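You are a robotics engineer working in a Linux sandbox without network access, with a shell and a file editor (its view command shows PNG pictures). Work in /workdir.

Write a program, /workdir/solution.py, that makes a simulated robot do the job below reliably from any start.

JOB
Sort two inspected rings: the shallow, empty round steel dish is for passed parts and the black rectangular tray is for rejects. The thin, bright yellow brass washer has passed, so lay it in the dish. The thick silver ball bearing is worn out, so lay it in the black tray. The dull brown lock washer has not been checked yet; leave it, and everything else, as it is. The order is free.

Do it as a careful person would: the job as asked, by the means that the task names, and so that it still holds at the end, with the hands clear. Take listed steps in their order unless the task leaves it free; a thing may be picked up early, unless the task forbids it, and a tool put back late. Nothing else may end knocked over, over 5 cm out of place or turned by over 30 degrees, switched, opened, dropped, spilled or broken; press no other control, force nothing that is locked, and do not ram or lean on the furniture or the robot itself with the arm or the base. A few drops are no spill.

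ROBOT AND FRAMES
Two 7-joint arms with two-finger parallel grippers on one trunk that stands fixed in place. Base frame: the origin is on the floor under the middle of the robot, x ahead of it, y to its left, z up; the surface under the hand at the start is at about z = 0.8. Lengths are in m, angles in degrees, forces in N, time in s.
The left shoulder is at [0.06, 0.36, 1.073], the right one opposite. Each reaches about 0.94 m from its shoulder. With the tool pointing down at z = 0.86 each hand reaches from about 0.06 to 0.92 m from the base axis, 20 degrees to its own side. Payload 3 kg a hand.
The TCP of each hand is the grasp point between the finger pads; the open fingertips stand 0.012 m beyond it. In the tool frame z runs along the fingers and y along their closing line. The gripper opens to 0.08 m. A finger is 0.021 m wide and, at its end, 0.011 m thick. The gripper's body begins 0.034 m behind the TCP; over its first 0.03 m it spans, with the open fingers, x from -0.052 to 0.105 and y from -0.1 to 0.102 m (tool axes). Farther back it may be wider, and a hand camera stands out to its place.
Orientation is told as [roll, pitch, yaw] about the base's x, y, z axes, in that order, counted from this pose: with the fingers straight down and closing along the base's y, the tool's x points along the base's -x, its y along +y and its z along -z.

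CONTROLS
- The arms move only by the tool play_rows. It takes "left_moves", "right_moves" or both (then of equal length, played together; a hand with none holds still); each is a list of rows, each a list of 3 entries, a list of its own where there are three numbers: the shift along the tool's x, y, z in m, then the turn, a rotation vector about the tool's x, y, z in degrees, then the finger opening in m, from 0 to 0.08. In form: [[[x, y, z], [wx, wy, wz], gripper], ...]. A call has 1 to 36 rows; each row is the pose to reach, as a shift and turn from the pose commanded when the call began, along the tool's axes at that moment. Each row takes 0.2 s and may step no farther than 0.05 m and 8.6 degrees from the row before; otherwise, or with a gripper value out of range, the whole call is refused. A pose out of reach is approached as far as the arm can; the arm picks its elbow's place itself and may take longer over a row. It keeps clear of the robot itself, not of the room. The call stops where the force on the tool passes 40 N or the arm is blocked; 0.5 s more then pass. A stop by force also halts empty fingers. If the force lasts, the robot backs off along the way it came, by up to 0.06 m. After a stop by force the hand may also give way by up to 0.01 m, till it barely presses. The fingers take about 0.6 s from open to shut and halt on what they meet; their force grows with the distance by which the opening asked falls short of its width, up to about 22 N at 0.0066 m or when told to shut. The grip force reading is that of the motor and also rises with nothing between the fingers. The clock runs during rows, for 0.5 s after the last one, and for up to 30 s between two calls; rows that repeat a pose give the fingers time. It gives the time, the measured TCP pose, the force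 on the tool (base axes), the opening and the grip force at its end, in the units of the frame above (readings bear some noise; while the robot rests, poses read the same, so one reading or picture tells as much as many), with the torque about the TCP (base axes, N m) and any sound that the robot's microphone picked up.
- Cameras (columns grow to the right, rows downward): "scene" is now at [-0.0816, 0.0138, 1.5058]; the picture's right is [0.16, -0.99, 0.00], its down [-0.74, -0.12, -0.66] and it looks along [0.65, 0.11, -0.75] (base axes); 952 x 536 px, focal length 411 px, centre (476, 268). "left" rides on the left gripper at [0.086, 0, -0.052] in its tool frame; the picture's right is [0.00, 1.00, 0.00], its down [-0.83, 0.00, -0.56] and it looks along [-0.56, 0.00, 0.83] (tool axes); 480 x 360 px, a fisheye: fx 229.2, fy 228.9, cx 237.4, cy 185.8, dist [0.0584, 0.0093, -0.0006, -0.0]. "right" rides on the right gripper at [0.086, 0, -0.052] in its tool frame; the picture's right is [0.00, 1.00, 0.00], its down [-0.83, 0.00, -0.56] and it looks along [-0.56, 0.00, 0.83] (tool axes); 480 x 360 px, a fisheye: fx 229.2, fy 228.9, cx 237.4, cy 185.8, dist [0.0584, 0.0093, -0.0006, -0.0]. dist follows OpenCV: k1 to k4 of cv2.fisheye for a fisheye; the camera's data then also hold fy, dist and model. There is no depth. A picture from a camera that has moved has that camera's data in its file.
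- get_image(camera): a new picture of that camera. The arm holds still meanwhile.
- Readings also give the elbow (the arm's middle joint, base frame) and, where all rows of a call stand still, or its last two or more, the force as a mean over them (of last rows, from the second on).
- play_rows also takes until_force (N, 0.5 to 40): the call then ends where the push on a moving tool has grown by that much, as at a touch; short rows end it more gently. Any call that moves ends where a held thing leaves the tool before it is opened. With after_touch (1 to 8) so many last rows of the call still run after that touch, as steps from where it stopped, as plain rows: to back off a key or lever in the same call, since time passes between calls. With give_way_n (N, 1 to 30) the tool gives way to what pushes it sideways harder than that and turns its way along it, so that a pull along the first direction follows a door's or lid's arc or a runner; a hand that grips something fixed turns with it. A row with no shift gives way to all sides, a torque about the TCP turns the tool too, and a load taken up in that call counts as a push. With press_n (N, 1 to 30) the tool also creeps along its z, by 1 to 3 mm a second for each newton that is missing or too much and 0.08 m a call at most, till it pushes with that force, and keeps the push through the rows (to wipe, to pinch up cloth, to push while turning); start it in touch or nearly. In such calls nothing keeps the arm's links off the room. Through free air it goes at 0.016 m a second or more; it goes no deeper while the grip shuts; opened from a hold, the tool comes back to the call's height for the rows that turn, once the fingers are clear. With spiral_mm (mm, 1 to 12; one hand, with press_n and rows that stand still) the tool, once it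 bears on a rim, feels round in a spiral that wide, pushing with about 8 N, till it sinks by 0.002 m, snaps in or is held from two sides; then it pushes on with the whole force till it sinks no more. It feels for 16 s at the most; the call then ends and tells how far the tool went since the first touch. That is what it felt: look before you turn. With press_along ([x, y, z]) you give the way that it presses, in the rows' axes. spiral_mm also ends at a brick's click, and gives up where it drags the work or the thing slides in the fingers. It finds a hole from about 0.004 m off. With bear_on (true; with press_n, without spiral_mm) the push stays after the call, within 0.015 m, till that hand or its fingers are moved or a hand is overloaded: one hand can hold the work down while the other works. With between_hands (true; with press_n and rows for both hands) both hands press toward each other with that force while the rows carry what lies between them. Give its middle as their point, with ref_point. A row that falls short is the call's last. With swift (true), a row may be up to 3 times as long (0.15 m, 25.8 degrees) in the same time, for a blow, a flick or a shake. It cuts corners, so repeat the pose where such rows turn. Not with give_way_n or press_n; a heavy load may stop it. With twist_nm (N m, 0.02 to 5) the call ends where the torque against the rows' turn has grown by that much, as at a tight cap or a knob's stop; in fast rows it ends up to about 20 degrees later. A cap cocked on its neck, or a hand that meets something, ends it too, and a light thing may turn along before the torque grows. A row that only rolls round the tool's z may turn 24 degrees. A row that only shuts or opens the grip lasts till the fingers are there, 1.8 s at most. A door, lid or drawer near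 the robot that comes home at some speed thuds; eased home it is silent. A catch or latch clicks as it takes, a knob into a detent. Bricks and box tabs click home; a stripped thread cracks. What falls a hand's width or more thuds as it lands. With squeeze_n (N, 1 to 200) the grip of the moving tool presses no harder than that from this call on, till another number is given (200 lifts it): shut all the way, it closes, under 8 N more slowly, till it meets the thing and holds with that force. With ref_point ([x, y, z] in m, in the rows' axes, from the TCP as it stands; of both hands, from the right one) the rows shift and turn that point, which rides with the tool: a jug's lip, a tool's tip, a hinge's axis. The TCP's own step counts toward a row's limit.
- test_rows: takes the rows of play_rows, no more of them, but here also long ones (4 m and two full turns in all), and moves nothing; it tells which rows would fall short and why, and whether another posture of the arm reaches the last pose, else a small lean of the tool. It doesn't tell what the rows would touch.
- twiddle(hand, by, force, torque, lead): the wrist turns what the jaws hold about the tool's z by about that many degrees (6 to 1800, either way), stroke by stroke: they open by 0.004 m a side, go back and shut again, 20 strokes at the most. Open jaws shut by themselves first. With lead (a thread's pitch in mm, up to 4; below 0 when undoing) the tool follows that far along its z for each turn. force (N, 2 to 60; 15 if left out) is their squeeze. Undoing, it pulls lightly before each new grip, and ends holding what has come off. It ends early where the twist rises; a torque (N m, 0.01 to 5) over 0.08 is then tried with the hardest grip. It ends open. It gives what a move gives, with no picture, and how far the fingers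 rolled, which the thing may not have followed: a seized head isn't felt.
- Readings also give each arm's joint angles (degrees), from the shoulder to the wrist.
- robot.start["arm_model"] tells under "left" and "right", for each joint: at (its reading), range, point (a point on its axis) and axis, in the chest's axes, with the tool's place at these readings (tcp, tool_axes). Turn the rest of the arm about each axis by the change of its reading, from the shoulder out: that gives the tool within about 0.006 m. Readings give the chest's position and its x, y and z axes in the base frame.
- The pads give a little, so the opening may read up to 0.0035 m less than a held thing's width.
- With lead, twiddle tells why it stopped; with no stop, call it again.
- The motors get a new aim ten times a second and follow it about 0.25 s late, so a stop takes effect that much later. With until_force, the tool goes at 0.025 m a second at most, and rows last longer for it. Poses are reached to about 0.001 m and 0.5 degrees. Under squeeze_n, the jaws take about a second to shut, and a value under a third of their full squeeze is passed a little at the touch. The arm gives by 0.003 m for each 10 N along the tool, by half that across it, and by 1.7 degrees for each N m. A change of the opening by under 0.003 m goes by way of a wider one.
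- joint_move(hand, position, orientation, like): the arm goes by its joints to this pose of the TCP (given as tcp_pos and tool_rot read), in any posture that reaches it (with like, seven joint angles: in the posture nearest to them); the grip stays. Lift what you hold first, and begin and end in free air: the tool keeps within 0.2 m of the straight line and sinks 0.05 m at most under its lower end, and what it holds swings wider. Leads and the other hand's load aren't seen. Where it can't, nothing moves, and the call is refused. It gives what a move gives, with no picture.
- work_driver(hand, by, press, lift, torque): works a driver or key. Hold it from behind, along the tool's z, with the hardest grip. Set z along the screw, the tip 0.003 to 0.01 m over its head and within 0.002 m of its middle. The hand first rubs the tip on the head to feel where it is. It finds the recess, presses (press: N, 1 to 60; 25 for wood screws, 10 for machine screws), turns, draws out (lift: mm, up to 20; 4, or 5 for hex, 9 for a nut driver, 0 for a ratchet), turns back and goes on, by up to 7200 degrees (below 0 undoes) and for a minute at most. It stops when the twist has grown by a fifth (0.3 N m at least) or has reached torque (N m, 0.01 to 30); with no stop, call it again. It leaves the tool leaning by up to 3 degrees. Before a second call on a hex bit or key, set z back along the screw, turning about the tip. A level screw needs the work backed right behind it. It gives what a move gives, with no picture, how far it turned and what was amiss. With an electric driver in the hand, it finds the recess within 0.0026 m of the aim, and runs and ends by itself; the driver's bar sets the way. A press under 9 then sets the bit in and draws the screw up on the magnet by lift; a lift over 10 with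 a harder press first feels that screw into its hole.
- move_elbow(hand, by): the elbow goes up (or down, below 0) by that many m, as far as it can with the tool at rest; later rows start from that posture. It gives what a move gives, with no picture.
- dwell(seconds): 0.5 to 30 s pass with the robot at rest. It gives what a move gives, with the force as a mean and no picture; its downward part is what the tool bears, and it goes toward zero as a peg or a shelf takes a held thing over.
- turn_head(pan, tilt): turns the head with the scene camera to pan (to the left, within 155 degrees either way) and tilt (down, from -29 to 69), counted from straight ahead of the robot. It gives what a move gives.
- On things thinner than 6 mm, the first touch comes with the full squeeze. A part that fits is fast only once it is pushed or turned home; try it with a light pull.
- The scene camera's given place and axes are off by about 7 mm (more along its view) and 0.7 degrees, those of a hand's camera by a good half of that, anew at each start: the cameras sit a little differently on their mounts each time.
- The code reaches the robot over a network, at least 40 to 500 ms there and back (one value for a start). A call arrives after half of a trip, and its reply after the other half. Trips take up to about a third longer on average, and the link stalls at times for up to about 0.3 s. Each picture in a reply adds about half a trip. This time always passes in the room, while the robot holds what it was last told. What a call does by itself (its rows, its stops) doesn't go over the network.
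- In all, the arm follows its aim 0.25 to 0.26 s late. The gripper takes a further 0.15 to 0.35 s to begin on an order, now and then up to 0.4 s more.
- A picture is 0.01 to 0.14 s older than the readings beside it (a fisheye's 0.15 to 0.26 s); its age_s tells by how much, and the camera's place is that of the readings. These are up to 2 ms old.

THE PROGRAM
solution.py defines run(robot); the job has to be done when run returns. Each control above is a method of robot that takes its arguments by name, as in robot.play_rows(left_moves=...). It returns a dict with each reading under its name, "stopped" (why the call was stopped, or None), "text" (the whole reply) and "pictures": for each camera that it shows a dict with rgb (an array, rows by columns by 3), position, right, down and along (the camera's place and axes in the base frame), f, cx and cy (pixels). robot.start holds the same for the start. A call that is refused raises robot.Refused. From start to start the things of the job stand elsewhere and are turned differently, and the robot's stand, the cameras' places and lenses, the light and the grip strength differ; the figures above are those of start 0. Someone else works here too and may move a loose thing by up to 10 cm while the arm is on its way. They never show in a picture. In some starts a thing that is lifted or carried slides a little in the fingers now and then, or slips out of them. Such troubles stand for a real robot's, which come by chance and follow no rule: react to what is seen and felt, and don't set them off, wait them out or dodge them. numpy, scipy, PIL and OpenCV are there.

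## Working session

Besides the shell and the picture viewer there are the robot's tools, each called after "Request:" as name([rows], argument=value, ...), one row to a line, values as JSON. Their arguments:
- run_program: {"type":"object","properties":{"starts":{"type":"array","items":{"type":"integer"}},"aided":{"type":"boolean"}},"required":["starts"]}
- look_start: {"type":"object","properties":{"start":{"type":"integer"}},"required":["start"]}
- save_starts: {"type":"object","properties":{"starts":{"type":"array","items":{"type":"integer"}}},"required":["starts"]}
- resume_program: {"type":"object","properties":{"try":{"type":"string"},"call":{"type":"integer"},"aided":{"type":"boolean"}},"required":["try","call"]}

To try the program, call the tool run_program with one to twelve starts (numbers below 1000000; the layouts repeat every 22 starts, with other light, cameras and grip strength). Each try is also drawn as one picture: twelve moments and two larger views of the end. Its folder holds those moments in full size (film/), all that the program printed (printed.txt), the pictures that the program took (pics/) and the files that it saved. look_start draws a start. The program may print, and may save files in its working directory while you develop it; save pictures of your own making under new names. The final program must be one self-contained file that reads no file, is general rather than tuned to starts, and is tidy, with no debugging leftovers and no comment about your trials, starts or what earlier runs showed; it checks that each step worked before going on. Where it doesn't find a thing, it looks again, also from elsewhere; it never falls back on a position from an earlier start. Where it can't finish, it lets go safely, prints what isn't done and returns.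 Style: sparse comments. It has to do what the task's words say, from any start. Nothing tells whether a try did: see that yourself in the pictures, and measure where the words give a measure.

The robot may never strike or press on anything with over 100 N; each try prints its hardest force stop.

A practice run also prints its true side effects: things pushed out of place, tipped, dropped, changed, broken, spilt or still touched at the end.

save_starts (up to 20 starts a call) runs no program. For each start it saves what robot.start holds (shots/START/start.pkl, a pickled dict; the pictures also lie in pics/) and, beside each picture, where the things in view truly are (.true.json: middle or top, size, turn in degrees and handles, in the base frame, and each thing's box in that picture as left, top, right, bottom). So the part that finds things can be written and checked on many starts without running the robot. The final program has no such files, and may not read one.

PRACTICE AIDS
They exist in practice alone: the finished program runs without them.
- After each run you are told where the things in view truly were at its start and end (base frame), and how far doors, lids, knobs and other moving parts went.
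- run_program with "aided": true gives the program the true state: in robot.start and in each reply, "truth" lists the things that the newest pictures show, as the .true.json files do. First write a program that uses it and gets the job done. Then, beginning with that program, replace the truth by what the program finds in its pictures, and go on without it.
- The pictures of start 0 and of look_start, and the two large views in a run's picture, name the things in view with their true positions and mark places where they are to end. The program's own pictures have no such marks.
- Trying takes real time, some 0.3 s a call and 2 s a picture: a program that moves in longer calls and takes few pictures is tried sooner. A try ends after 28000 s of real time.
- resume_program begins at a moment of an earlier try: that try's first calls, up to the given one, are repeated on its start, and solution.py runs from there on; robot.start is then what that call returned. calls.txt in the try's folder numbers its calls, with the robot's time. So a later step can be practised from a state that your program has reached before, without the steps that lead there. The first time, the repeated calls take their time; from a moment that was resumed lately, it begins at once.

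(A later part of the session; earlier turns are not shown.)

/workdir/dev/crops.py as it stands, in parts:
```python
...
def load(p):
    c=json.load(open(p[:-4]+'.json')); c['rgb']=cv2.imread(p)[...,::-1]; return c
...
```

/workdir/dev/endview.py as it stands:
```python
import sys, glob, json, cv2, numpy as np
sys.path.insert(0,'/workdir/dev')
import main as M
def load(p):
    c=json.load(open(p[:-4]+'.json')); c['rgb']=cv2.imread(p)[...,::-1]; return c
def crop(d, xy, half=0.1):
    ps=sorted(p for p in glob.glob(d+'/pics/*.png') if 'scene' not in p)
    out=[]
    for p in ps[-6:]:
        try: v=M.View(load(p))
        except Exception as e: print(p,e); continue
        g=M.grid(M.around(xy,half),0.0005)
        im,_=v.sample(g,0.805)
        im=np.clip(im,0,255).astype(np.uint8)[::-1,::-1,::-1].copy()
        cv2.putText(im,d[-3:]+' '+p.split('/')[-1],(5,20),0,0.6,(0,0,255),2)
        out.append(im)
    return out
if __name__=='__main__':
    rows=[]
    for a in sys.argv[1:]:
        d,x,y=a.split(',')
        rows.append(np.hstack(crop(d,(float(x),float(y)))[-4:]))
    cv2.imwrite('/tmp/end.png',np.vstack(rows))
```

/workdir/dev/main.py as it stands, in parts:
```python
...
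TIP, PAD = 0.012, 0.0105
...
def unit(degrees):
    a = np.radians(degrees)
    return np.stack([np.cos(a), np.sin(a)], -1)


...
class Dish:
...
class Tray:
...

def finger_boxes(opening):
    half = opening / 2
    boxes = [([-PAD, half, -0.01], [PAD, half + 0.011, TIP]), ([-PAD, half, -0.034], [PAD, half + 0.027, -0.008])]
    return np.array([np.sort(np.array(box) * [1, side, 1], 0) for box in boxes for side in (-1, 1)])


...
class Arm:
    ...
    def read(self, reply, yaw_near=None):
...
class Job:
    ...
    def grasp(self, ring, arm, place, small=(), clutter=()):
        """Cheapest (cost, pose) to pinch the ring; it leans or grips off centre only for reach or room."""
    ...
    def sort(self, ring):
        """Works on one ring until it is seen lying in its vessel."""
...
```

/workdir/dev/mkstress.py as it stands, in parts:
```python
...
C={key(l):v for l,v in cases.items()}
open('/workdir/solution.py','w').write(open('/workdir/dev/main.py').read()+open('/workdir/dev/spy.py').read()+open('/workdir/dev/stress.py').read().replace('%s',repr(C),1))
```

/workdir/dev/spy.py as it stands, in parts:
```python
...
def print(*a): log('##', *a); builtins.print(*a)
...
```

Request:
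run_program(starts=[396,418,319,320,321,322,323,324,325,326,327,328])

```text
start 396: the program ran to its end; ended at 190 s after 74 calls; force stops 0; side effects: none; picture: runs/028_start396/film.png
truly, at the start (base frame, m): brass washer middle [0.251, -0.158, 0.801], turned 70.0 degrees; soak dish top [0.537, -0.14, 0.804], turned 168.0 degrees; worn ball bearing middle [0.728, 0.052, 0.804], turned -20.0 degrees; drain tray top [0.59, 0.267, 0.804], turned -90.0 degrees; left carton flap middle [0.808, -0.337, 1.017], turned to -0.0 degrees (shut 0.0, open 190.0); cardboard scrap middle [0.568, -0.335, 0.802]; clean steel dish middle [0.537, -0.14, 0.818], turned 168.0 degrees; right carton flap middle [0.769, -0.487, 1.017], turned to -0.0 degrees (shut 0.0, open 190.0); long flange bolt middle [0.478, 0.216, 0.808], turned 6.0 degrees; long flange bolt middle [0.559, 0.206, 0.808], turned -9.0 degrees; drain tray middle [0.59, 0.267, 0.825], turned -90.0 degrees; parts carton middle [0.789, -0.412, 0.907], turned 166.0 degrees; long flange bolt middle [0.541, 0.336, 0.808], turned -66.0 degrees; front sprocket middle [0.635, 0.224, 0.807], turned -88.0 degrees; long flange bolt middle [0.643, 0.278, 0.808], turned 41.0 degrees; lock washer middle [0.6, 0.05, 0.801], turned -90.0 degrees
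truly, at the end (base frame, m): brass washer middle [0.537, -0.139, 0.805], turned 106.0 degrees; soak dish top [0.537, -0.14, 0.804], turned 168.0 degrees; worn ball bearing middle [0.553, 0.26, 0.808], turned -156.0 degrees; drain tray top [0.59, 0.267, 0.804], turned -90.0 degrees; shop rag middle [0.358, 0.608, 0.801]; bronze bush middle [0.39, 0.85, 0.837], slid to 0.0 (shut 0.0, open 0.012); sprocket hub middle [0.39, 0.85, 0.82], turned -90.0 degrees
truly, parts that move: left carton flap turns from 0 (shut) to 190 (open) degrees: -0 at the start, -0 to -0 on the way, -0 at the end; right carton flap turns from 0 (shut) to 190 (open) degrees: -0 at the start, -0 to -0 on the way, -0 at the end; worn ball bearing inner race turns from 0 (shut) to 360 (open) degrees: 0 at the start, 0 to 0 on the way, -0 at the end; bronze bush slides from 0 (shut) to 12 (open) mm: 0 at the start, 0 to 0 on the way, 0 at the end
Done: the brass washer lies in the steel dish and the ball bearing in the black tray.

start 418: the program ran to its end; ended at 214 s after 79 calls; force stops 0; side effects: none; picture: runs/028_start418/film.png
truly, at the start (base frame, m): brass washer middle [0.251, -0.158, 0.801], turned 70.0 degrees; soak dish top [0.537, -0.14, 0.804], turned 168.0 degrees; worn ball bearing middle [0.728, 0.052, 0.804], turned -20.0 degrees; drain tray top [0.59, 0.267, 0.804], turned -90.0 degrees; front sprocket middle [0.635, 0.224, 0.807], turned -88.0 degrees; drain tray middle [0.59, 0.267, 0.825], turned -90.0 degrees; long flange bolt middle [0.559, 0.206, 0.808], turned -9.0 degrees; long flange bolt middle [0.643, 0.278, 0.808], turned 41.0 degrees; rusty nut middle [0.719, 0.218, 0.81], turned -88.0 degrees; long flange bolt middle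 [0.478, 0.216, 0.808], turned 6.0 degrees; long flange bolt middle [0.541, 0.336, 0.808], turned -66.0 degrees; clean steel dish middle [0.537, -0.14, 0.818], turned 168.0 degrees; cardboard scrap middle [0.568, -0.335, 0.802]; lock washer middle [0.6, 0.05, 0.801], turned -90.0 degrees; worn ball bearing inner race middle [0.728, 0.052, 0.804], turned to 0.0 degrees (shut 0.0, open 360.0); foil seal middle [0.672, 0.46, 0.801]
truly, at the end (base frame, m): brass washer middle [0.536, -0.137, 0.805], turned 105.0 degrees; soak dish top [0.537, -0.14, 0.804], turned 168.0 degrees; worn ball bearing middle [0.557, 0.25, 0.808], turned -46.0 degrees; drain tray top [0.59, 0.268, 0.804], turned -90.0 degrees; shop rag middle [0.358, 0.608, 0.801]; bronze bush middle [0.39, 0.85, 0.837], slid to 0.0 (shut 0.0, open 0.012); sprocket hub middle [0.39, 0.85, 0.82], turned -90.0 degrees
truly, parts that move: worn ball bearing inner race turns from 0 (shut) to 360 (open) degrees: 0 at the start, 0 to 0 on the way, 0 at the end; left carton flap turns from 0 (shut) to 190 (open) degrees: -0 at the start, -0 to -0 on the way, -0 at the end; bronze bush slides from 0 (shut) to 12 (open) mm: 0 at the start, 0 to 0 on the way, 0 at the end; right carton flap turns from 0 (shut) to 190 (open) degrees: -0 at the start, -0 to -0 on the way, -0 at the end
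Done: the brass washer lies in the steel dish and the ball bearing in the black tray.

start 319: the program ran to its end; ended at 284 s after 115 calls; force stops 0; side effects: none; picture: runs/028_start319/film.png
truly, at the start (base frame, m): brass washer middle [0.545, -0.341, 0.801], turned 94.0 degrees; soak dish top [0.851, -0.205, 0.804], turned 150.0 degrees; worn ball bearing middle [0.452, -0.076, 0.804], turned 140.0 degrees; drain tray top [0.653, 0.198, 0.804], turned -174.0 degrees; long flange bolt middle [0.668, 0.146, 0.808], turned -44.0 degrees; rusty nut middle [0.616, 0.064, 0.81], turned -172.0 degrees; front sprocket middle [0.614, 0.149, 0.807], turned -172.0 degrees; drain tray middle [0.653, 0.198, 0.825], turned -174.0 degrees; long flange bolt middle [0.588, 0.223, 0.808], turned -94.0 degrees; long flange bolt middle [0.717, 0.253, 0.808], turned -150.0 degrees; lock washer middle [0.75, -0.05, 0.801], turned -90.0 degrees; worn ball bearing inner race middle [0.452, -0.076, 0.804], turned to 0.0 degrees (shut 0.0, open 360.0); long flange bolt middle [0.591, 0.304, 0.808], turned -79.0 degrees; foil seal middle [0.822, 0.36, 0.801]
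truly, at the end (base frame, m): soak dish top [0.851, -0.205, 0.804], turned 150.0 degrees; worn ball bearing middle [0.695, 0.178, 0.808], turned 138.0 degrees; drain tray top [0.653, 0.198, 0.804], turned -174.0 degrees; shop rag middle [0.508, 0.508, 0.801]; bronze bush middle [0.54, 0.75, 0.837], slid to 0.0 (shut 0.0, open 0.012); sprocket hub middle [0.54, 0.75, 0.82], turned -90.0 degrees
truly, parts that move: worn ball bearing inner race turns from 0 (shut) to 360 (open) degrees: 0 at the start, -0.7 to 0 on the way, -0.7 at the end; bronze bush slides from 0 (shut) to 12 (open) mm: 0 at the start, 0 to 0 on the way, 0 at the end; left carton flap turns from 0 (shut) to 190 (open) degrees: -0 at the start, -0 to -0 on the way, -0 at the end
Trying again: the brass washer slipped out of the fingers.
Trying again: the brass washer is no longer seen under the hand.
Trying again: the brass washer slipped out of the fingers.
Done: the brass washer lies in the steel dish and the ball bearing in the black tray.

start 320: the program ran to its end; ended at 193 s after 73 calls; force stops 0; side effects: none; picture: runs/028_start320/film.png
truly, at the start (base frame, m): brass washer middle [0.648, 0.002, 0.801], turned -16.0 degrees; soak dish top [0.682, -0.179, 0.804], turned 114.0 degrees; worn ball bearing middle [0.463, 0.03, 0.804], turned -155.0 degrees; drain tray top [0.74, 0.267, 0.804], turned -90.0 degrees; clean steel dish middle [0.682, -0.179, 0.818], turned 114.0 degrees; long flange bolt middle [0.628, 0.216, 0.808], turned 6.0 degrees; cardboard scrap middle [0.718, -0.335, 0.802]; long flange bolt middle [0.691, 0.336, 0.808], turned -66.0 degrees; long flange bolt middle [0.709, 0.206, 0.808], turned -9.0 degrees; drain tray middle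 [0.74, 0.267, 0.825], turned -90.0 degrees; left carton flap middle [0.958, -0.337, 1.017], turned to -0.0 degrees (shut 0.0, open 190.0); worn ball bearing inner race middle [0.463, 0.03, 0.804], turned to 0.0 degrees (shut 0.0, open 360.0); front sprocket middle [0.785, 0.224, 0.807], turned -88.0 degrees; long flange bolt middle [0.793, 0.278, 0.808], turned 41.0 degrees; right carton flap middle [0.919, -0.487, 1.017], turned to -0.0 degrees (shut 0.0, open 190.0); lock washer middle [0.75, 0.05, 0.801], turned -90.0 degrees
truly, at the end (base frame, m): brass washer middle [0.686, -0.174, 0.805], turned -44.0 degrees; soak dish top [0.681, -0.179, 0.804], turned 114.0 degrees; worn ball bearing middle [0.683, 0.266, 0.808], turned -170.0 degrees; drain tray top [0.74, 0.267, 0.804], turned -90.0 degrees; shop rag middle [0.508, 0.608, 0.801]; bronze bush middle [0.54, 0.85, 0.837], slid to 0.0 (shut 0.0, open 0.012); sprocket hub middle [0.54, 0.85, 0.82], turned -90.0 degrees
truly, parts that move: left carton flap turns from 0 (shut) to 190 (open) degrees: -0 at the start, -0 to -0 on the way, -0 at the end; worn ball bearing inner race turns from 0 (shut) to 360 (open) degrees: 0 at the start, 0 to 0 on the way, 0 at the end; right carton flap turns from 0 (shut) to 190 (open) degrees: -0 at the start, -0 to -0 on the way, -0 at the end; bronze bush slides from 0 (shut) to 12 (open) mm: 0 at the start, 0 to 0 on the way, 0 at the end
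Done: the brass washer lies in the steel dish and the ball bearing in the black tray.

start 321: the program ran to its end; ended at 309 s after 113 calls; force stops 0; side effects: none; picture: runs/028_start321/film.png
truly, at the start (base frame, m): brass washer middle [0.606, -0.114, 0.801], turned 101.0 degrees; soak dish top [0.787, -0.169, 0.804], turned 140.0 degrees; worn ball bearing middle [0.546, -0.071, 0.804], turned 150.0 degrees; drain tray top [0.696, 0.199, 0.804], turned -88.0 degrees; long flange bolt middle [0.646, 0.266, 0.808], turned -64.0 degrees; drain tray middle [0.696, 0.199, 0.825], turned -88.0 degrees; long flange bolt middle [0.586, 0.144, 0.808], turned 7.0 degrees; long flange bolt middle [0.667, 0.136, 0.808], turned -8.0 degrees; long flange bolt middle [0.749, 0.211, 0.808], turned 42.0 degrees; front sprocket middle [0.743, 0.157, 0.807], turned -86.0 degrees; cardboard scrap middle [0.718, -0.385, 0.802]; rusty nut middle [0.827, 0.153, 0.81], turned -86.0 degrees; left carton flap middle [0.958, -0.387, 1.017], turned to -0.0 degrees (shut 0.0, open 190.0); clean steel dish middle [0.787, -0.169, 0.818], turned 140.0 degrees; worn ball bearing inner race middle [0.546, -0.071, 0.804], turned to 0.0 degrees (shut 0.0, open 360.0); foil seal middle [0.822, 0.41, 0.801]
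truly, at the end (base frame, m): soak dish top [0.782, -0.181, 0.804], turned 128.0 degrees; worn ball bearing middle [0.637, 0.197, 0.808], turned 148.0 degrees; drain tray top [0.696, 0.199, 0.804], turned -88.0 degrees; shop rag middle [0.508, 0.558, 0.801]; bronze bush middle [0.54, 0.8, 0.837], slid to 0.0 (shut 0.0, open 0.012); sprocket hub middle [0.54, 0.8, 0.82], turned -90.0 degrees
truly, parts that move: left carton flap turns from 0 (shut) to 190 (open) degrees: -0 at the start, -0 to -0 on the way, -0 at the end; worn ball bearing inner race turns from 0 (shut) to 360 (open) degrees: 0 at the start, 0 to 0 on the way, 0 at the end; bronze bush slides from 0 (shut) to 12 (open) mm: 0 at the start, 0 to 0 on the way, 0 at the end
Trying again: the brass washer slipped out of the fingers.
Trying again: the brass washer slipped out of the fingers.
Trying again: the fingers did not close on the brass washer.
Trying again: the brass washer slipped out of the fingers.
Done: the brass washer lies in the steel dish and the ball bearing in the black tray.

start 322: the program ran to its end; ended at 192 s after 73 calls; force stops 0; side effects: none; picture: runs/028_start322/film.png
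truly, at the start (base frame, m): brass washer middle [0.55, -0.248, 0.801], turned 42.0 degrees; soak dish top [0.7, -0.161, 0.804], turned -176.0 degrees; worn ball bearing middle [0.404, 0.007, 0.804], turned 92.0 degrees; drain tray top [0.74, 0.167, 0.804], turned -90.0 degrees; long flange bolt middle [0.628, 0.116, 0.808], turned 6.0 degrees; long flange bolt middle [0.709, 0.106, 0.808], turned -9.0 degrees; drain tray middle [0.74, 0.167, 0.825], turned -90.0 degrees; long flange bolt middle [0.691, 0.236, 0.808], turned -66.0 degrees; front sprocket middle [0.785, 0.124, 0.807], turned -88.0 degrees; worn ball bearing inner race middle [0.404, 0.007, 0.804], turned to 0.0 degrees (shut 0.0, open 360.0); long flange bolt middle [0.793, 0.178, 0.808], turned 41.0 degrees; lock washer middle [0.75, -0.05, 0.801], turned -90.0 degrees; rusty nut middle [0.869, 0.118, 0.81], turned -88.0 degrees; clean steel dish middle [0.7, -0.161, 0.818], turned -176.0 degrees; cardboard scrap middle [0.718, -0.435, 0.802]; foil seal middle [0.822, 0.359, 0.801]
truly, at the end (base frame, m): brass washer middle [0.701, -0.16, 0.805], turned 46.0 degrees; soak dish top [0.7, -0.161, 0.804], turned -176.0 degrees; worn ball bearing middle [0.703, 0.168, 0.808], turned 32.0 degrees; drain tray top [0.74, 0.167, 0.804], turned -90.0 degrees; shop rag middle [0.508, 0.508, 0.801]; bronze bush middle [0.54, 0.75, 0.837], slid to 0.0 (shut 0.0, open 0.012); sprocket hub middle [0.54, 0.75, 0.82], turned -90.0 degrees
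truly, parts that move: worn ball bearing inner race turns from 0 (shut) to 360 (open) degrees: 0 at the start, 0 to 0 on the way, 0 at the end; bronze bush slides from 0 (shut) to 12 (open) mm: 0 at the start, 0 to 0 on the way, 0 at the end; left carton flap turns from 0 (shut) to 190 (open) degrees: -0 at the start, -0 to -0 on the way, -0 at the end
Done: the brass washer lies in the steel dish and the ball bearing in the black tray.

start 323: the program ran to its end; ended at 189 s after 74 calls; force stops 0; side effects: none; picture: runs/028_start323/film.png
truly, at the start (base frame, m): brass washer middle [0.673, -0.062, 0.801], turned 56.0 degrees; soak dish top [0.852, -0.143, 0.804], turned 153.0 degrees; worn ball bearing middle [0.557, -0.071, 0.804], turned 108.0 degrees; drain tray top [0.74, 0.217, 0.804], turned -90.0 degrees; long flange bolt middle [0.628, 0.166, 0.808], turned 6.0 degrees; long flange bolt middle [0.709, 0.156, 0.808], turned -9.0 degrees; long flange bolt middle [0.691, 0.286, 0.808], turned -66.0 degrees; drain tray middle [0.74, 0.217, 0.825], turned -90.0 degrees; front sprocket middle [0.785, 0.174, 0.807], turned -88.0 degrees; long flange bolt middle [0.793, 0.228, 0.808], turned 41.0 degrees; worn ball bearing inner race middle [0.557, -0.071, 0.804], turned to 0.0 degrees (shut 0.0, open 360.0); lock washer middle [0.75, 0.0, 0.801], turned -90.0 degrees; cardboard scrap middle [0.718, -0.385, 0.802]; rusty nut middle [0.869, 0.168, 0.81], turned -88.0 degrees; foil seal middle [0.822, 0.41, 0.801]; left carton flap middle [0.958, -0.387, 1.017], turned to -0.0 degrees (shut 0.0, open 190.0)
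truly, at the end (base frame, m): brass washer middle [0.851, -0.143, 0.805], turned 30.0 degrees; soak dish top [0.852, -0.142, 0.804], turned 153.0 degrees; worn ball bearing middle [0.688, 0.216, 0.808], turned 90.0 degrees; drain tray top [0.74, 0.217, 0.804], turned -90.0 degrees; shop rag middle [0.508, 0.558, 0.801]; bronze bush middle [0.54, 0.8, 0.837], slid to 0.0 (shut 0.0, open 0.012); sprocket hub middle [0.54, 0.8, 0.82], turned -90.0 degrees
truly, parts that move: worn ball bearing inner race turns from 0 (shut) to 360 (open) degrees: 0 at the start, 0 to 0 on the way, -0 at the end; left carton flap turns from 0 (shut) to 190 (open) degrees: -0 at the start, -0 to -0 on the way, -0 at the end; bronze bush slides from 0 (shut) to 12 (open) mm: 0 at the start, 0 to 0 on the way, 0 at the end; right carton flap turns from 0 (shut) to 190 (open) degrees: -0 at the start, -0 to -0 on the way, -0 at the end
Done: the brass washer lies in the steel dish and the ball bearing in the black tray.

start 324: the program ran to its end; ended at 220 s after 82 calls; force stops 0; side effects: none; picture: runs/028_start324/film.png
truly, at the start (base frame, m): brass washer middle [0.455, -0.056, 0.801], turned 92.0 degrees; soak dish top [0.856, -0.126, 0.804], turned -4.0 degrees; worn ball bearing middle [0.501, -0.06, 0.804], turned 144.0 degrees; drain tray top [0.74, 0.217, 0.804], turned -90.0 degrees; long flange bolt middle [0.628, 0.166, 0.808], turned 6.0 degrees; drain tray middle [0.74, 0.217, 0.825], turned -90.0 degrees; long flange bolt middle [0.691, 0.286, 0.808], turned -66.0 degrees; long flange bolt middle [0.709, 0.156, 0.808], turned -9.0 degrees; front sprocket middle [0.785, 0.174, 0.807], turned -88.0 degrees; long flange bolt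 middle [0.793, 0.228, 0.808], turned 41.0 degrees; cardboard scrap middle [0.718, -0.385, 0.802]; rusty nut middle [0.869, 0.168, 0.81], turned -88.0 degrees; lock washer middle [0.75, 0.0, 0.801], turned -90.0 degrees; foil seal middle [0.822, 0.41, 0.801]; left carton flap middle [0.958, -0.387, 1.017], turned to -0.0 degrees (shut 0.0, open 190.0); right carton flap middle [0.92, -0.536, 1.017], turned to -0.0 degrees (shut 0.0, open 190.0)
truly, at the end (base frame, m): brass washer middle [0.857, -0.125, 0.805], turned 17.0 degrees; soak dish top [0.856, -0.126, 0.804], turned -4.0 degrees; worn ball bearing middle [0.7, 0.213, 0.808], turned 145.0 degrees; drain tray top [0.74, 0.218, 0.804], turned -90.0 degrees; shop rag middle [0.508, 0.558, 0.801]; bronze bush middle [0.54, 0.8, 0.837], slid to 0.0 (shut 0.0, open 0.012); sprocket hub middle [0.54, 0.8, 0.82], turned -90.0 degrees
truly, parts that move: left carton flap turns from 0 (shut) to 190 (open) degrees: -0 at the start, -0 to -0 on the way, -0 at the end; right carton flap turns from 0 (shut) to 190 (open) degrees: -0 at the start, -0 to -0 on the way, -0 at the end; worn ball bearing inner race turns from 0 (shut) to 360 (open) degrees: 0 at the start, 0 to 0 on the way, 0 at the end; bronze bush slides from 0 (shut) to 12 (open) mm: 0 at the start, 0 to 0 on the way, 0 at the end
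Trying again: the brass washer is no longer seen under the hand.
Done: the brass washer lies in the steel dish and the ball bearing in the black tray.

start 325: the program ran to its end; ended at 207 s after 81 calls; force stops 0; side effects: none; picture: runs/028_start325/film.png
truly, at the start (base frame, m): brass washer middle [0.491, -0.253, 0.801], turned 158.0 degrees; soak dish top [0.757, -0.118, 0.804], turned -37.0 degrees; worn ball bearing middle [0.58, -0.17, 0.804], turned 21.0 degrees; drain tray top [0.619, 0.252, 0.804], turned -77.0 degrees; long flange bolt middle [0.603, 0.185, 0.808], turned 4.0 degrees; long flange bolt middle [0.522, 0.176, 0.808], turned 19.0 degrees; front sprocket middle [0.673, 0.22, 0.807], turned -74.0 degrees; drain tray middle [0.619, 0.252, 0.825], turned -77.0 degrees; lock washer middle [0.7, 0.05, 0.801], turned -90.0 degrees; long flange bolt middle [0.668, 0.274, 0.808], turned 54.0 degrees; rusty nut middle [0.756, 0.234, 0.81], turned -74.0 degrees; long flange bolt middle [0.556, 0.308, 0.808], turned -53.0 degrees; cardboard scrap middle [0.668, -0.335, 0.802]; worn ball bearing inner race middle [0.58, -0.17, 0.804], turned to 0.0 degrees (shut 0.0, open 360.0); clean steel dish middle [0.757, -0.118, 0.818], turned -37.0 degrees; right carton flap middle [0.87, -0.486, 1.017], turned to -0.0 degrees (shut 0.0, open 190.0)
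truly, at the end (base frame, m): brass washer middle [0.752, -0.119, 0.805], turned 168.0 degrees; soak dish top [0.757, -0.118, 0.804], turned -37.0 degrees; worn ball bearing middle [0.579, 0.228, 0.808], turned 64.0 degrees; drain tray top [0.619, 0.252, 0.804], turned -77.0 degrees; shop rag middle [0.458, 0.608, 0.801]; bronze bush middle [0.49, 0.85, 0.837], slid to 0.0 (shut 0.0, open 0.012); sprocket hub middle [0.49, 0.85, 0.82], turned -90.0 degrees
truly, parts that move: worn ball bearing inner race turns from 0 (shut) to 360 (open) degrees: 0 at the start, 0 to 0 on the way, 0 at the end; right carton flap turns from 0 (shut) to 190 (open) degrees: -0 at the start, -0 to -0 on the way, -0 at the end; left carton flap turns from 0 (shut) to 190 (open) degrees: -0 at the start, -0 to -0 on the way, -0 at the end; bronze bush slides from 0 (shut) to 12 (open) mm: 0 at the start, 0 to 0 on the way, 0 at the end
Trying again: the brass washer is no longer seen under the hand.
Done: the brass washer lies in the steel dish and the ball bearing in the black tray.

start 326: the program ran to its end; ended at 191 s after 75 calls; force stops 0; side effects: none; picture: runs/028_start326/film.png
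truly, at the start (base frame, m): brass washer middle [0.519, -0.141, 0.801], turned 58.0 degrees; soak dish top [0.813, -0.079, 0.804], turned 176.0 degrees; worn ball bearing middle [0.456, -0.034, 0.804], turned 1.0 degrees; drain tray top [0.592, 0.305, 0.804], turned -100.0 degrees; worn ball bearing inner race middle [0.456, -0.034, 0.804], turned to 0.0 degrees (shut 0.0, open 360.0); cardboard scrap middle [0.618, -0.285, 0.802]; front sprocket middle [0.63, 0.255, 0.807], turned -97.0 degrees; long flange bolt middle [0.552, 0.249, 0.808], turned -19.0 degrees; drain tray middle [0.592, 0.305, 0.825], turned -100.0 degrees; rusty nut middle [0.712, 0.235, 0.81], turned -97.0 degrees; long flange bolt middle [0.646, 0.306, 0.808], turned 31.0 degrees; lock washer middle [0.65, 0.1, 0.801], turned -90.0 degrees; long flange bolt middle [0.474, 0.273, 0.808], turned -4.0 degrees; long flange bolt middle [0.556, 0.381, 0.808], turned -76.0 degrees; left carton flap middle [0.858, -0.287, 1.017], turned to -0.0 degrees (shut 0.0, open 190.0); right carton flap middle [0.819, -0.437, 1.017], turned to -0.0 degrees (shut 0.0, open 190.0)
truly, at the end (base frame, m): soak dish top [0.813, -0.079, 0.804], turned 176.0 degrees; worn ball bearing middle [0.557, 0.307, 0.808], turned -20.0 degrees; drain tray top [0.592, 0.305, 0.804], turned -100.0 degrees; shop rag middle [0.408, 0.658, 0.801]; bronze bush middle [0.44, 0.9, 0.837], slid to 0.0 (shut 0.0, open 0.012); sprocket hub middle [0.44, 0.9, 0.82], turned -90.0 degrees; long flange bolt middle [0.556, 0.381, 0.808], turned -76.0 degrees
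truly, parts that move: worn ball bearing inner race turns from 0 (shut) to 360 (open) degrees: 0 at the start, 0 to 0 on the way, -0 at the end; left carton flap turns from 0 (shut) to 190 (open) degrees: -0 at the start, -0 to -0 on the way, -0 at the end; right carton flap turns from 0 (shut) to 190 (open) degrees: -0 at the start, -0 to -0 on the way, -0 at the end; bronze bush slides from 0 (shut) to 12 (open) mm: 0 at the start, 0 to 0 on the way, 0 at the end
Done: the brass washer lies in the steel dish and the ball bearing in the black tray.

start 327: the program ran to its end; ended at 220 s after 81 calls; force stops 0; side effects: none; picture: runs/028_start327/film.png
truly, at the start (base frame, m): brass washer middle [0.442, -0.16, 0.801], turned -52.0 degrees; soak dish top [0.613, -0.276, 0.804], turned 136.0 degrees; worn ball bearing middle [0.41, 0.134, 0.804], turned 98.0 degrees; drain tray top [0.69, 0.167, 0.804], turned -90.0 degrees; long flange bolt middle [0.641, 0.236, 0.808], turned -66.0 degrees; drain tray middle [0.69, 0.167, 0.825], turned -90.0 degrees; clean steel dish middle [0.613, -0.276, 0.818], turned 136.0 degrees; long flange bolt middle [0.578, 0.116, 0.808], turned 6.0 degrees; long flange bolt middle [0.743, 0.178, 0.808], turned 41.0 degrees; long flange bolt middle [0.659, 0.106, 0.808], turned -9.0 degrees; front sprocket middle [0.735, 0.124, 0.807], turned -88.0 degrees; foil seal middle [0.772, 0.359, 0.801]; cardboard scrap middle [0.668, -0.435, 0.802]; left carton flap middle [0.908, -0.437, 1.017], turned to -0.0 degrees (shut 0.0, open 190.0); hose clip piece middle [0.828, 0.372, 0.801], turned -100.0 degrees; rusty nut middle [0.819, 0.118, 0.81], turned -88.0 degrees
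truly, at the end (base frame, m): brass washer middle [0.614, -0.275, 0.805], turned -70.0 degrees; soak dish top [0.613, -0.276, 0.804], turned 136.0 degrees; worn ball bearing middle [0.633, 0.163, 0.808], turned -169.0 degrees; drain tray top [0.69, 0.167, 0.804], turned -90.0 degrees; shop rag middle [0.458, 0.508, 0.801]; bronze bush middle [0.49, 0.75, 0.837], slid to 0.0 (shut 0.0, open 0.012); sprocket hub middle [0.49, 0.75, 0.82], turned -90.0 degrees
truly, parts that move: left carton flap turns from 0 (shut) to 190 (open) degrees: -0 at the start, -0 to -0 on the way, -0 at the end; worn ball bearing inner race turns from 0 (shut) to 360 (open) degrees: 0 at the start, 0 to 0 on the way, 0 at the end; bronze bush slides from 0 (shut) to 12 (open) mm: 0 at the start, 0 to 0 on the way, 0 at the end; right carton flap turns from 0 (shut) to 190 (open) degrees: -0 at the start, -0 to -0 on the way, -0 at the end
Trying again: the brass washer is no longer seen under the hand.
Done: the brass washer lies in the steel dish and the ball bearing in the black tray.

start 328: the program ran to its end; ended at 197 s after 75 calls; force stops 0; side effects: none; picture: runs/028_start328/film.png
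truly, at the start (base frame, m): brass washer middle [0.5, -0.28, 0.801], turned -148.0 degrees; soak dish top [0.81, -0.106, 0.804], turned -163.0 degrees; worn ball bearing middle [0.415, -0.041, 0.804], turned 169.0 degrees; drain tray top [0.582, 0.201, 0.804], turned -88.0 degrees; drain tray middle [0.582, 0.201, 0.825], turned -88.0 degrees; cardboard scrap middle [0.618, -0.385, 0.802]; long flange bolt middle [0.635, 0.213, 0.808], turned 42.0 degrees; left carton flap middle [0.858, -0.387, 1.017], turned to -0.0 degrees (shut 0.0, open 190.0); front sprocket middle [0.629, 0.159, 0.807], turned -86.0 degrees; long flange bolt middle [0.553, 0.138, 0.808], turned -8.0 degrees; long flange bolt middle [0.532, 0.268, 0.808], turned -64.0 degrees; rusty nut middle [0.713, 0.155, 0.81], turned -86.0 degrees; long flange bolt middle [0.472, 0.146, 0.808], turned 7.0 degrees; right carton flap middle [0.819, -0.537, 1.017], turned to -0.0 degrees (shut 0.0, open 190.0); parts carton middle [0.839, -0.462, 0.907], turned 166.0 degrees; lock washer middle [0.65, 0.0, 0.801], turned -90.0 degrees
truly, at the end (base frame, m): brass washer middle [0.809, -0.107, 0.805], turned -132.0 degrees; soak dish top [0.81, -0.106, 0.804], turned -163.0 degrees; worn ball bearing middle [0.545, 0.184, 0.808], turned 116.0 degrees; drain tray top [0.582, 0.201, 0.804], turned -88.0 degrees; shop rag middle [0.408, 0.558, 0.801]; bronze bush middle [0.44, 0.8, 0.837], slid to 0.0 (shut 0.0, open 0.012); sprocket hub middle [0.44, 0.8, 0.82], turned -90.0 degrees
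truly, parts that move: left carton flap turns from 0 (shut) to 190 (open) degrees: -0 at the start, -0 to -0 on the way, -0 at the end; right carton flap turns from 0 (shut) to 190 (open) degrees: -0 at the start, -0 to -0 on the way, -0 at the end; worn ball bearing inner race turns from 0 (shut) to 360 (open) degrees: 0 at the start, 0 to 0 on the way, 0 at the end; bronze bush slides from 0 (shut) to 12 (open) mm: 0 at the start, 0 to 0 on the way, 0 at the end
Done: the brass washer lies in the steel dish and the ball bearing in the black tray.
```

```bash
cd /workdir && python dev/endview.py runs/028_start319,0.851,-0.205 runs/028_start321,0.782,-0.181 runs/028_start326,0.813,-0.079 runs/025_start311,0.884,-0.085 runs/025_start316,0.837,-0.119 && python -c "
import cv2; a=cv2.imread('/tmp/end.png'); cv2.imwrite('/tmp/end.png',cv2.resize(a,None,fx=0.7,fy=0.7,interpolation=cv2.INTER_AREA))"; cut -c1-200 runs/028_start321/calls.txt | sed -n 20,80p
```

```text
20 51.0 s play_rows
21 59.0 s play_rows
22 62.3 s play_rows
23 64.0 s play_rows
24 66.7 s play_rows
25 69.4 s play_rows
26 71.7 s play_rows
27 74.0 s play_rows
28 74.4 s get_image
29 78.8 s play_rows
30 79.1 s get_image
31 82.7 s play_rows
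32 85.9 s play_rows
33 86.3 s get_image
34 88.6 s play_rows
35 90.7 s play_rows
36 92.8 s play_rows
37 100.6 s play_rows
38 104.1 s play_rows
39 105.8 s play_rows
40 108.5 s play_rows
41 110.5 s play_rows
42 113.5 s play_rows
43 116.2 s play_rows
44 116.6 s get_image
45 121.2 s play_rows
46 121.6 s get_image
47 127.9 s play_rows
48 131.4 s play_rows
49 131.8 s get_image
50 134.1 s play_rows
51 136.2 s play_rows
52 138.2 s play_rows
53 144.2 s play_rows
54 148.1 s play_rows
55 150.2 s play_rows
56 154.1 s play_rows
57 157.4 s play_rows
58 157.8 s get_image
59 162.8 s play_rows
60 163.1 s get_image
61 167.3 s play_rows
62 170.8 s play_rows
63 171.1 s get_image
64 173.4 s play_rows
65 175.5 s play_rows
66 177.6 s play_rows
67 185.3 s play_rows
68 189.2 s play_rows
69 190.9 s play_rows
70 193.6 s play_rows
71 195.6 s play_rows
72 198.0 s play_rows
73 201.1 s play_rows
74 201.5 s get_image
75 208.6 s play_rows
76 209.0 s get_image
77 213.9 s play_rows
78 214.2 s get_image
79 219.1 s play_rows
80 222.4 s play_rowsTraceback (most recent call last):
  File "/workdir/dev/endview.py", line 23, in <module>
    cv2.imwrite('/tmp/end.png',np.vstack(rows))
                               ~~~~~~~~~^^^^^^
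    return _nx.concatenate(arrs, 0, dtype=dtype, casting=casting)
           ~~~~~~~~~~~~~~~^^^^^^^^^^^^^^^^^^^^^^^^^^^^^^^^^^^^^^^
ValueError: all the input array dimensions except for the concatenation axis must match exactly, but along dimension 1, the array at index 0 has size 1600 and the array at index 1 has size 1604
```

View /tmp/end.png

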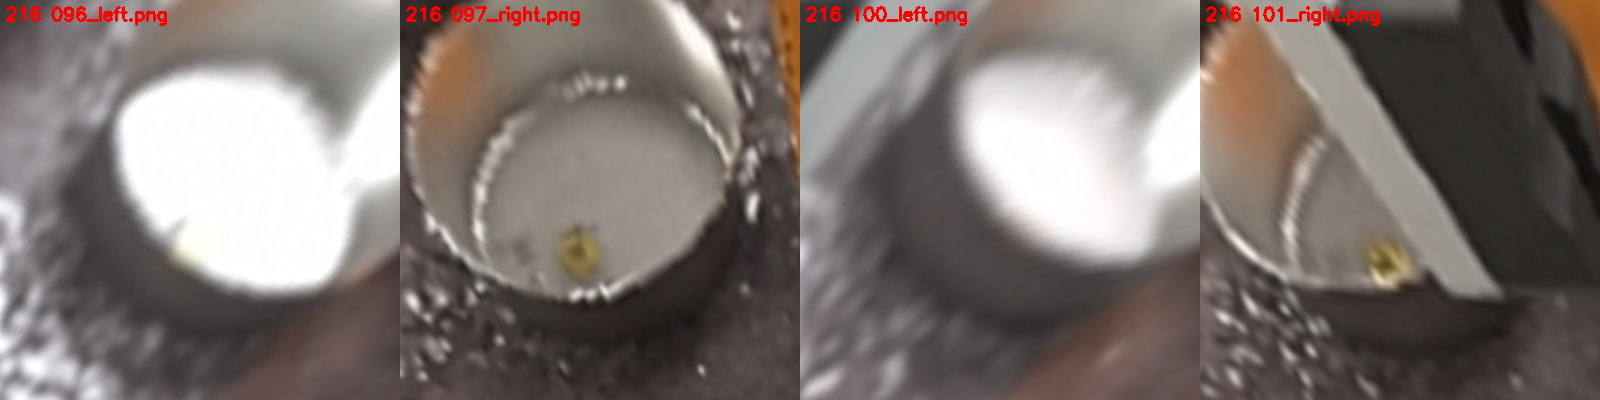

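```bash
cd /workdir && sed -i 's/\[::-1,::-1,::-1\].copy()/[::-1,::-1,::-1]; im=cv2.resize(np.ascontiguousarray(im),(260,260),interpolation=cv2.INTER_AREA)/' dev/endview.py && python dev/endview.py runs/028_start319,0.851,-0.205 runs/028_start321,0.782,-0.181 runs/028_start326,0.813,-0.079 runs/025_start311,0.884,-0.085 runs/025_start316,0.837,-0.119 && ls runs/028_start321/pics | grep png | tr '\n' ' '
```

```text
000_left.png 000_right.png 000_scene.png 003_left.png 004_right.png 007_left.png 008_right.png 012_scene.png 015_right.png 017_right.png 021_right.png 036_right.png 038_right.png 042_right.png 057_right.png 059_right.png 063_right.png 075_right.png 078_right.png 081_right.png 095_right.png 098_right.png 100_right.png 104_right.png 114_right.png 124_right.png 130_left.png 131_right.png 133_left.png 134_right.png 137_left.png 138_right.png 141_scene.png 
```

View /tmp/end.png

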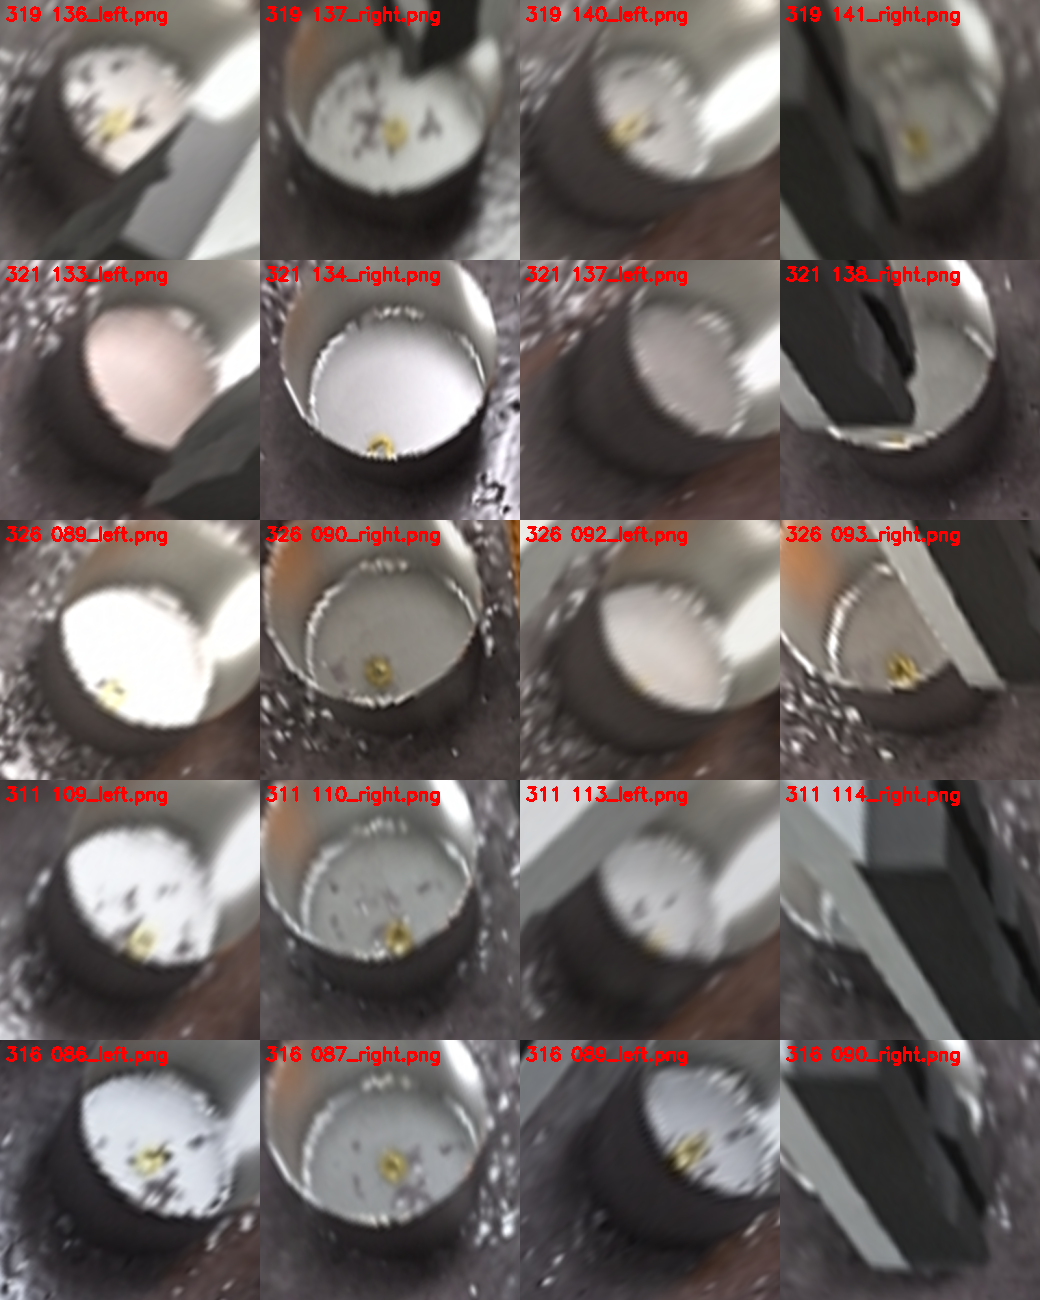

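```bash
cd /workdir && python - <<'EOF'
import cv2,numpy as np
ns=['021','036','038','042','057','059','063','075','078','081','095','098']
ims=[]
for n in ns:
    im=cv2.imread(f'runs/028_start321/pics/{n}_right.png'); cv2.putText(im,n,(10,30),0,1,(0,0,255),2); ims.append(cv2.resize(im,(400,300),interpolation=cv2.INTER_AREA))
cv2.imwrite('/tmp/a.png',np.vstack([np.hstack(ims[i:i+4]) for i in (0,4,8)]))
EOF
```

```text
(no output)
```

View /tmp/a.png

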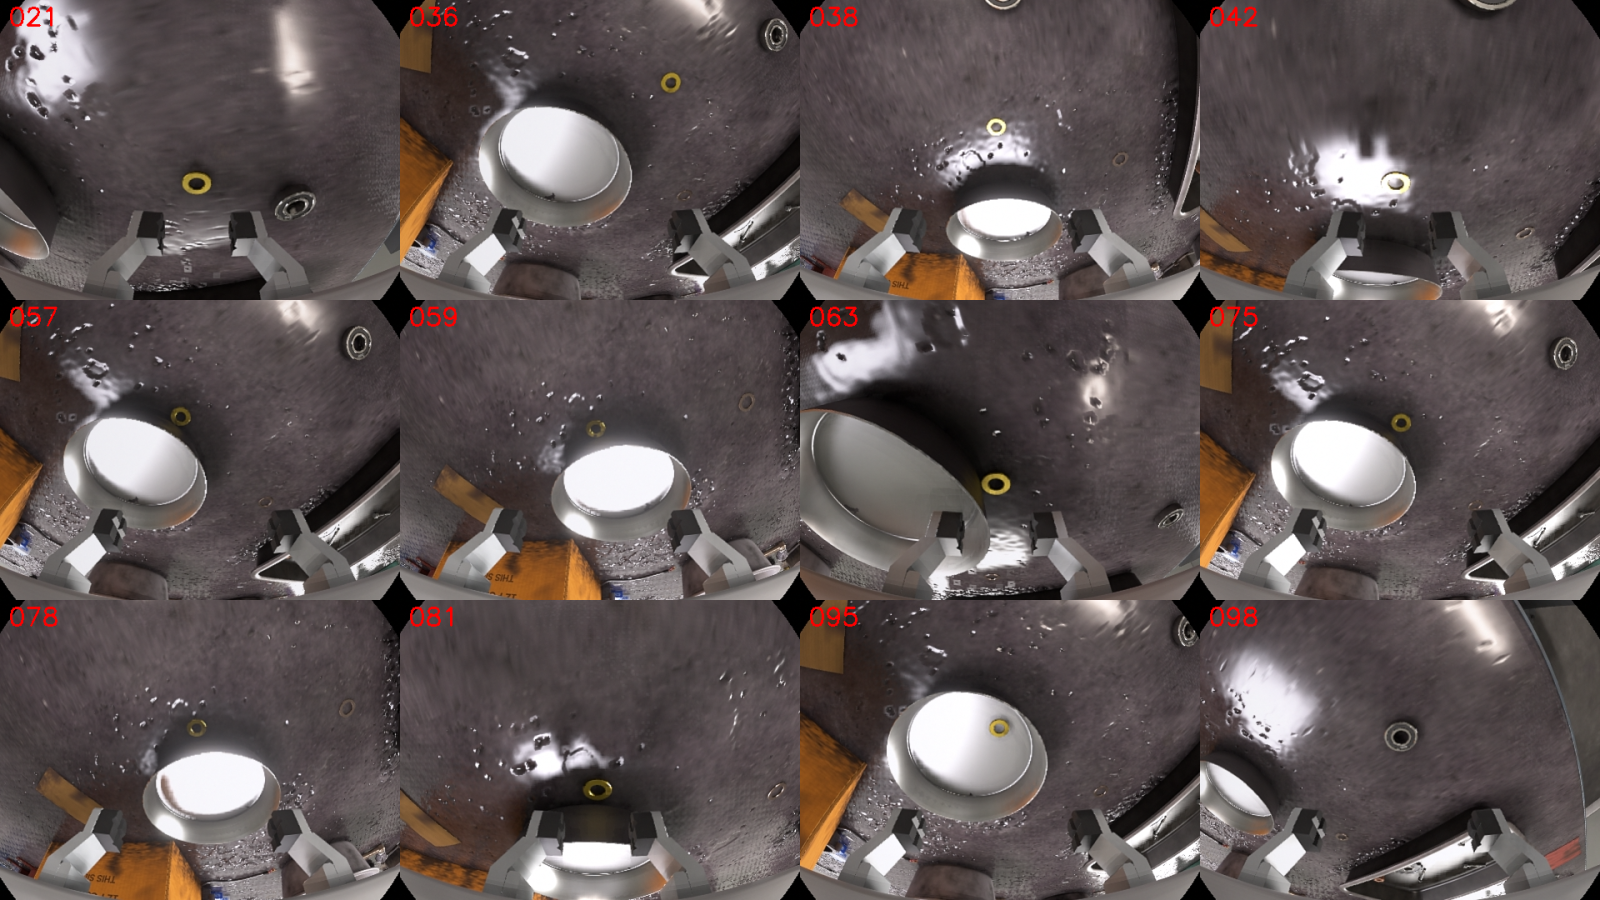

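```bash
cd /workdir && python - <<'EOF'
p='dev/main.py'; s=open(p).read()
def rep(a,b):
    global s
    assert s.count(a)==1,(s.count(a),a)
    s=s.replace(a,b)
rep('''def finger_boxes(opening):
    half = opening / 2
    boxes = [([-PAD, half, -0.01], [PAD, half + 0.011, TIP]), ([-PAD, half, -0.034], [PAD, half + 0.027, -0.008])]
    return np.array([np.sort(np.array(box) * [1, side, 1], 0) for box in boxes for side in (-1, 1)])
''','''def finger_boxes(opening):
    """The fingers together with the gap that they close over."""
    tips, knuckles = opening / 2 + 0.011, opening / 2 + 0.027
    return np.array([[[-PAD, -tips, -0.01], [PAD, tips, TIP]], [[-PAD, -knuckles, -0.034], [PAD, knuckles, -0.008]]])
''')
open(p,'w').write(s)
EOF
cat > /tmp/t.py <<'EOF'
import sys,pickle,numpy as np,time
sys.path.insert(0,'/workdir/dev'); import main as M, main_v5 as O
s=pickle.load(open('/workdir/shots/0/start.pkl','rb'))
class R: start=s
for ring_name in ('WASHER','BEARING'):
  for vessel in ('dish','dishin','tray','trayin'):
    print(ring_name,vessel)
    for gap in (0,0.003,0.008,0.015):
        row=''
        for ang in (180,135,90,225,270,0):
            for X in (O,M):
                job=X.Job(R); job.vessels={X.WASHER:X.Dish(np.array([0.78,-0.17])),X.BEARING:X.Tray(np.array([0.69,0.2]),90)}
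                ring=getattr(X,ring_name)
                if vessel=='dish': p=np.array([0.78,-0.17])+X.unit(ang)*(0.069+ring.radius+gap)
                if vessel=='dishin': p=np.array([0.78,-0.17])+X.unit(ang)*(0.067-ring.radius-gap)
                if vessel.startswith('tray'):
                    d=(ring.radius+gap)*(1 if vessel=='tray' else -1)-(0.018 if vessel=='tray' else 0.02)
                    p={180:[0.69-0.134-d,0.2],135:[0.69-0.134-d,0.1],90:[0.65,0.2+0.183+d],225:[0.62,0.2-0.183-d],270:[0.74,0.2-0.183-d],0:[0.69+0.134+d,0.15]}[ang]; p=np.array(p)
                c,pose=min((job.grasp(ring,a,p) for a in job.arms),key=lambda k:k[0])
                row+=('%4s'%('-' if pose is None else int(c)))+('/' if X is O else '  ')
        print('  gap',gap,row)
EOF
python /tmp/t.py
```

```text
WASHER dish
  gap 0    7/ 192     0/ 206    72/ 205     9/ 193     1/ 207   367/   -  
  gap 0.003   34/ 117    32/ 132   106/ 131    33/ 119    41/ 133   328/ 419  
  gap 0.008   13/  39    45/  45    41/  42    30/  37    43/  43   251/ 298  
  gap 0.015    3/   3     9/   9     5/   5     1/   1     7/   7     -/   -  
WASHER dishin
  gap 0  157/ 201   154/ 227   156/ 226   158/ 204   158/ 225   256/ 341  
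  gap 0.003  164/ 164   196/ 196   194/ 194   187/ 187   193/ 193   294/ 294  
  gap 0.008  107/ 107   127/ 127   125/ 125   121/ 121   124/ 124   119/ 119  
  gap 0.015   13/  13    45/  45    43/  43    31/  31    43/  43    18/  18  
WASHER tray
  gap 0    -/   -     -/   -     -/   -     -/   -     -/   -   340/ 340  
  gap 0.003    -/   -   416/ 416   414/ 414   341/ 341   342/ 342   422/ 422  
  gap 0.008  337/ 337   333/ 333   337/ 337   330/ 330   332/ 332     -/   -  
  gap 0.015  323/ 323   317/ 317   324/ 324   316/ 316   319/ 319     -/   -  
WASHER trayin
  gap 0  201/ 212   203/ 214   201/ 216   203/ 216   203/ 214   205/ 212  
  gap 0.003  203/ 203   205/ 205   205/ 209   205/ 205   205/ 205   203/ 203  
  gap 0.008  181/ 181   203/ 203   207/ 207   203/ 203   205/ 205   179/ 179  
  gap 0.015   42/  42   201/ 201   207/ 207   201/ 201   203/ 203    39/  39  
BEARING dish
  gap 0    7/  52     0/  68    36/  66     9/  54     1/  69   253/   -  
  gap 0.003    3/  25    18/  24    16/  29    10/  25    16/  31   236/ 325  
  gap 0.008    3/   3     9/   9     5/   5     1/   1     7/   7   117/ 205  
  gap 0.015    1/   1     7/   7     3/   3     0/   0     5/   5   237/ 237  
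BEARING dishin
  gap 0  157/ 189   153/ 215   155/ 218   158/ 187   156/ 221   181/ 189  
  gap 0.003  128/ 128   169/ 169   172/ 172   143/ 143   183/ 183   129/ 129  
  gap 0.008   79/  79   116/ 116   114/ 114    99/  99   116/ 116    92/  92  
  gap 0.015   17/  17    31/  31    30/  30    22/  22    30/  30    20/  20  
BEARING tray
  gap 0  296/ 296   278/ 278   273/ 273   245/ 245   275/ 275   323/ 323  
  gap 0.003  271/ 271   238/ 238   239/ 239   215/ 215   283/ 283   388/ 388  
  gap 0.008  224/ 224   185/ 185   193/ 193   166/ 166   268/ 268     -/   -  
  gap 0.015  157/ 157   111/ 111   129/ 129    98/  98   242/ 242     -/   -  
BEARING trayin
  gap 0  114/ 114   201/ 203   200/ 209   203/ 235   203/ 205   110/ 110  
  gap 0.003   84/  84   203/ 203   207/ 207   210/ 237   205/ 205    77/  77  
  gap 0.008   27/  27   203/ 203   207/ 207   201/ 201   203/ 203    27/  27  
  gap 0.015    3/   3   201/ 201   205/ 205   209/ 209   203/ 203     3/   3  
```

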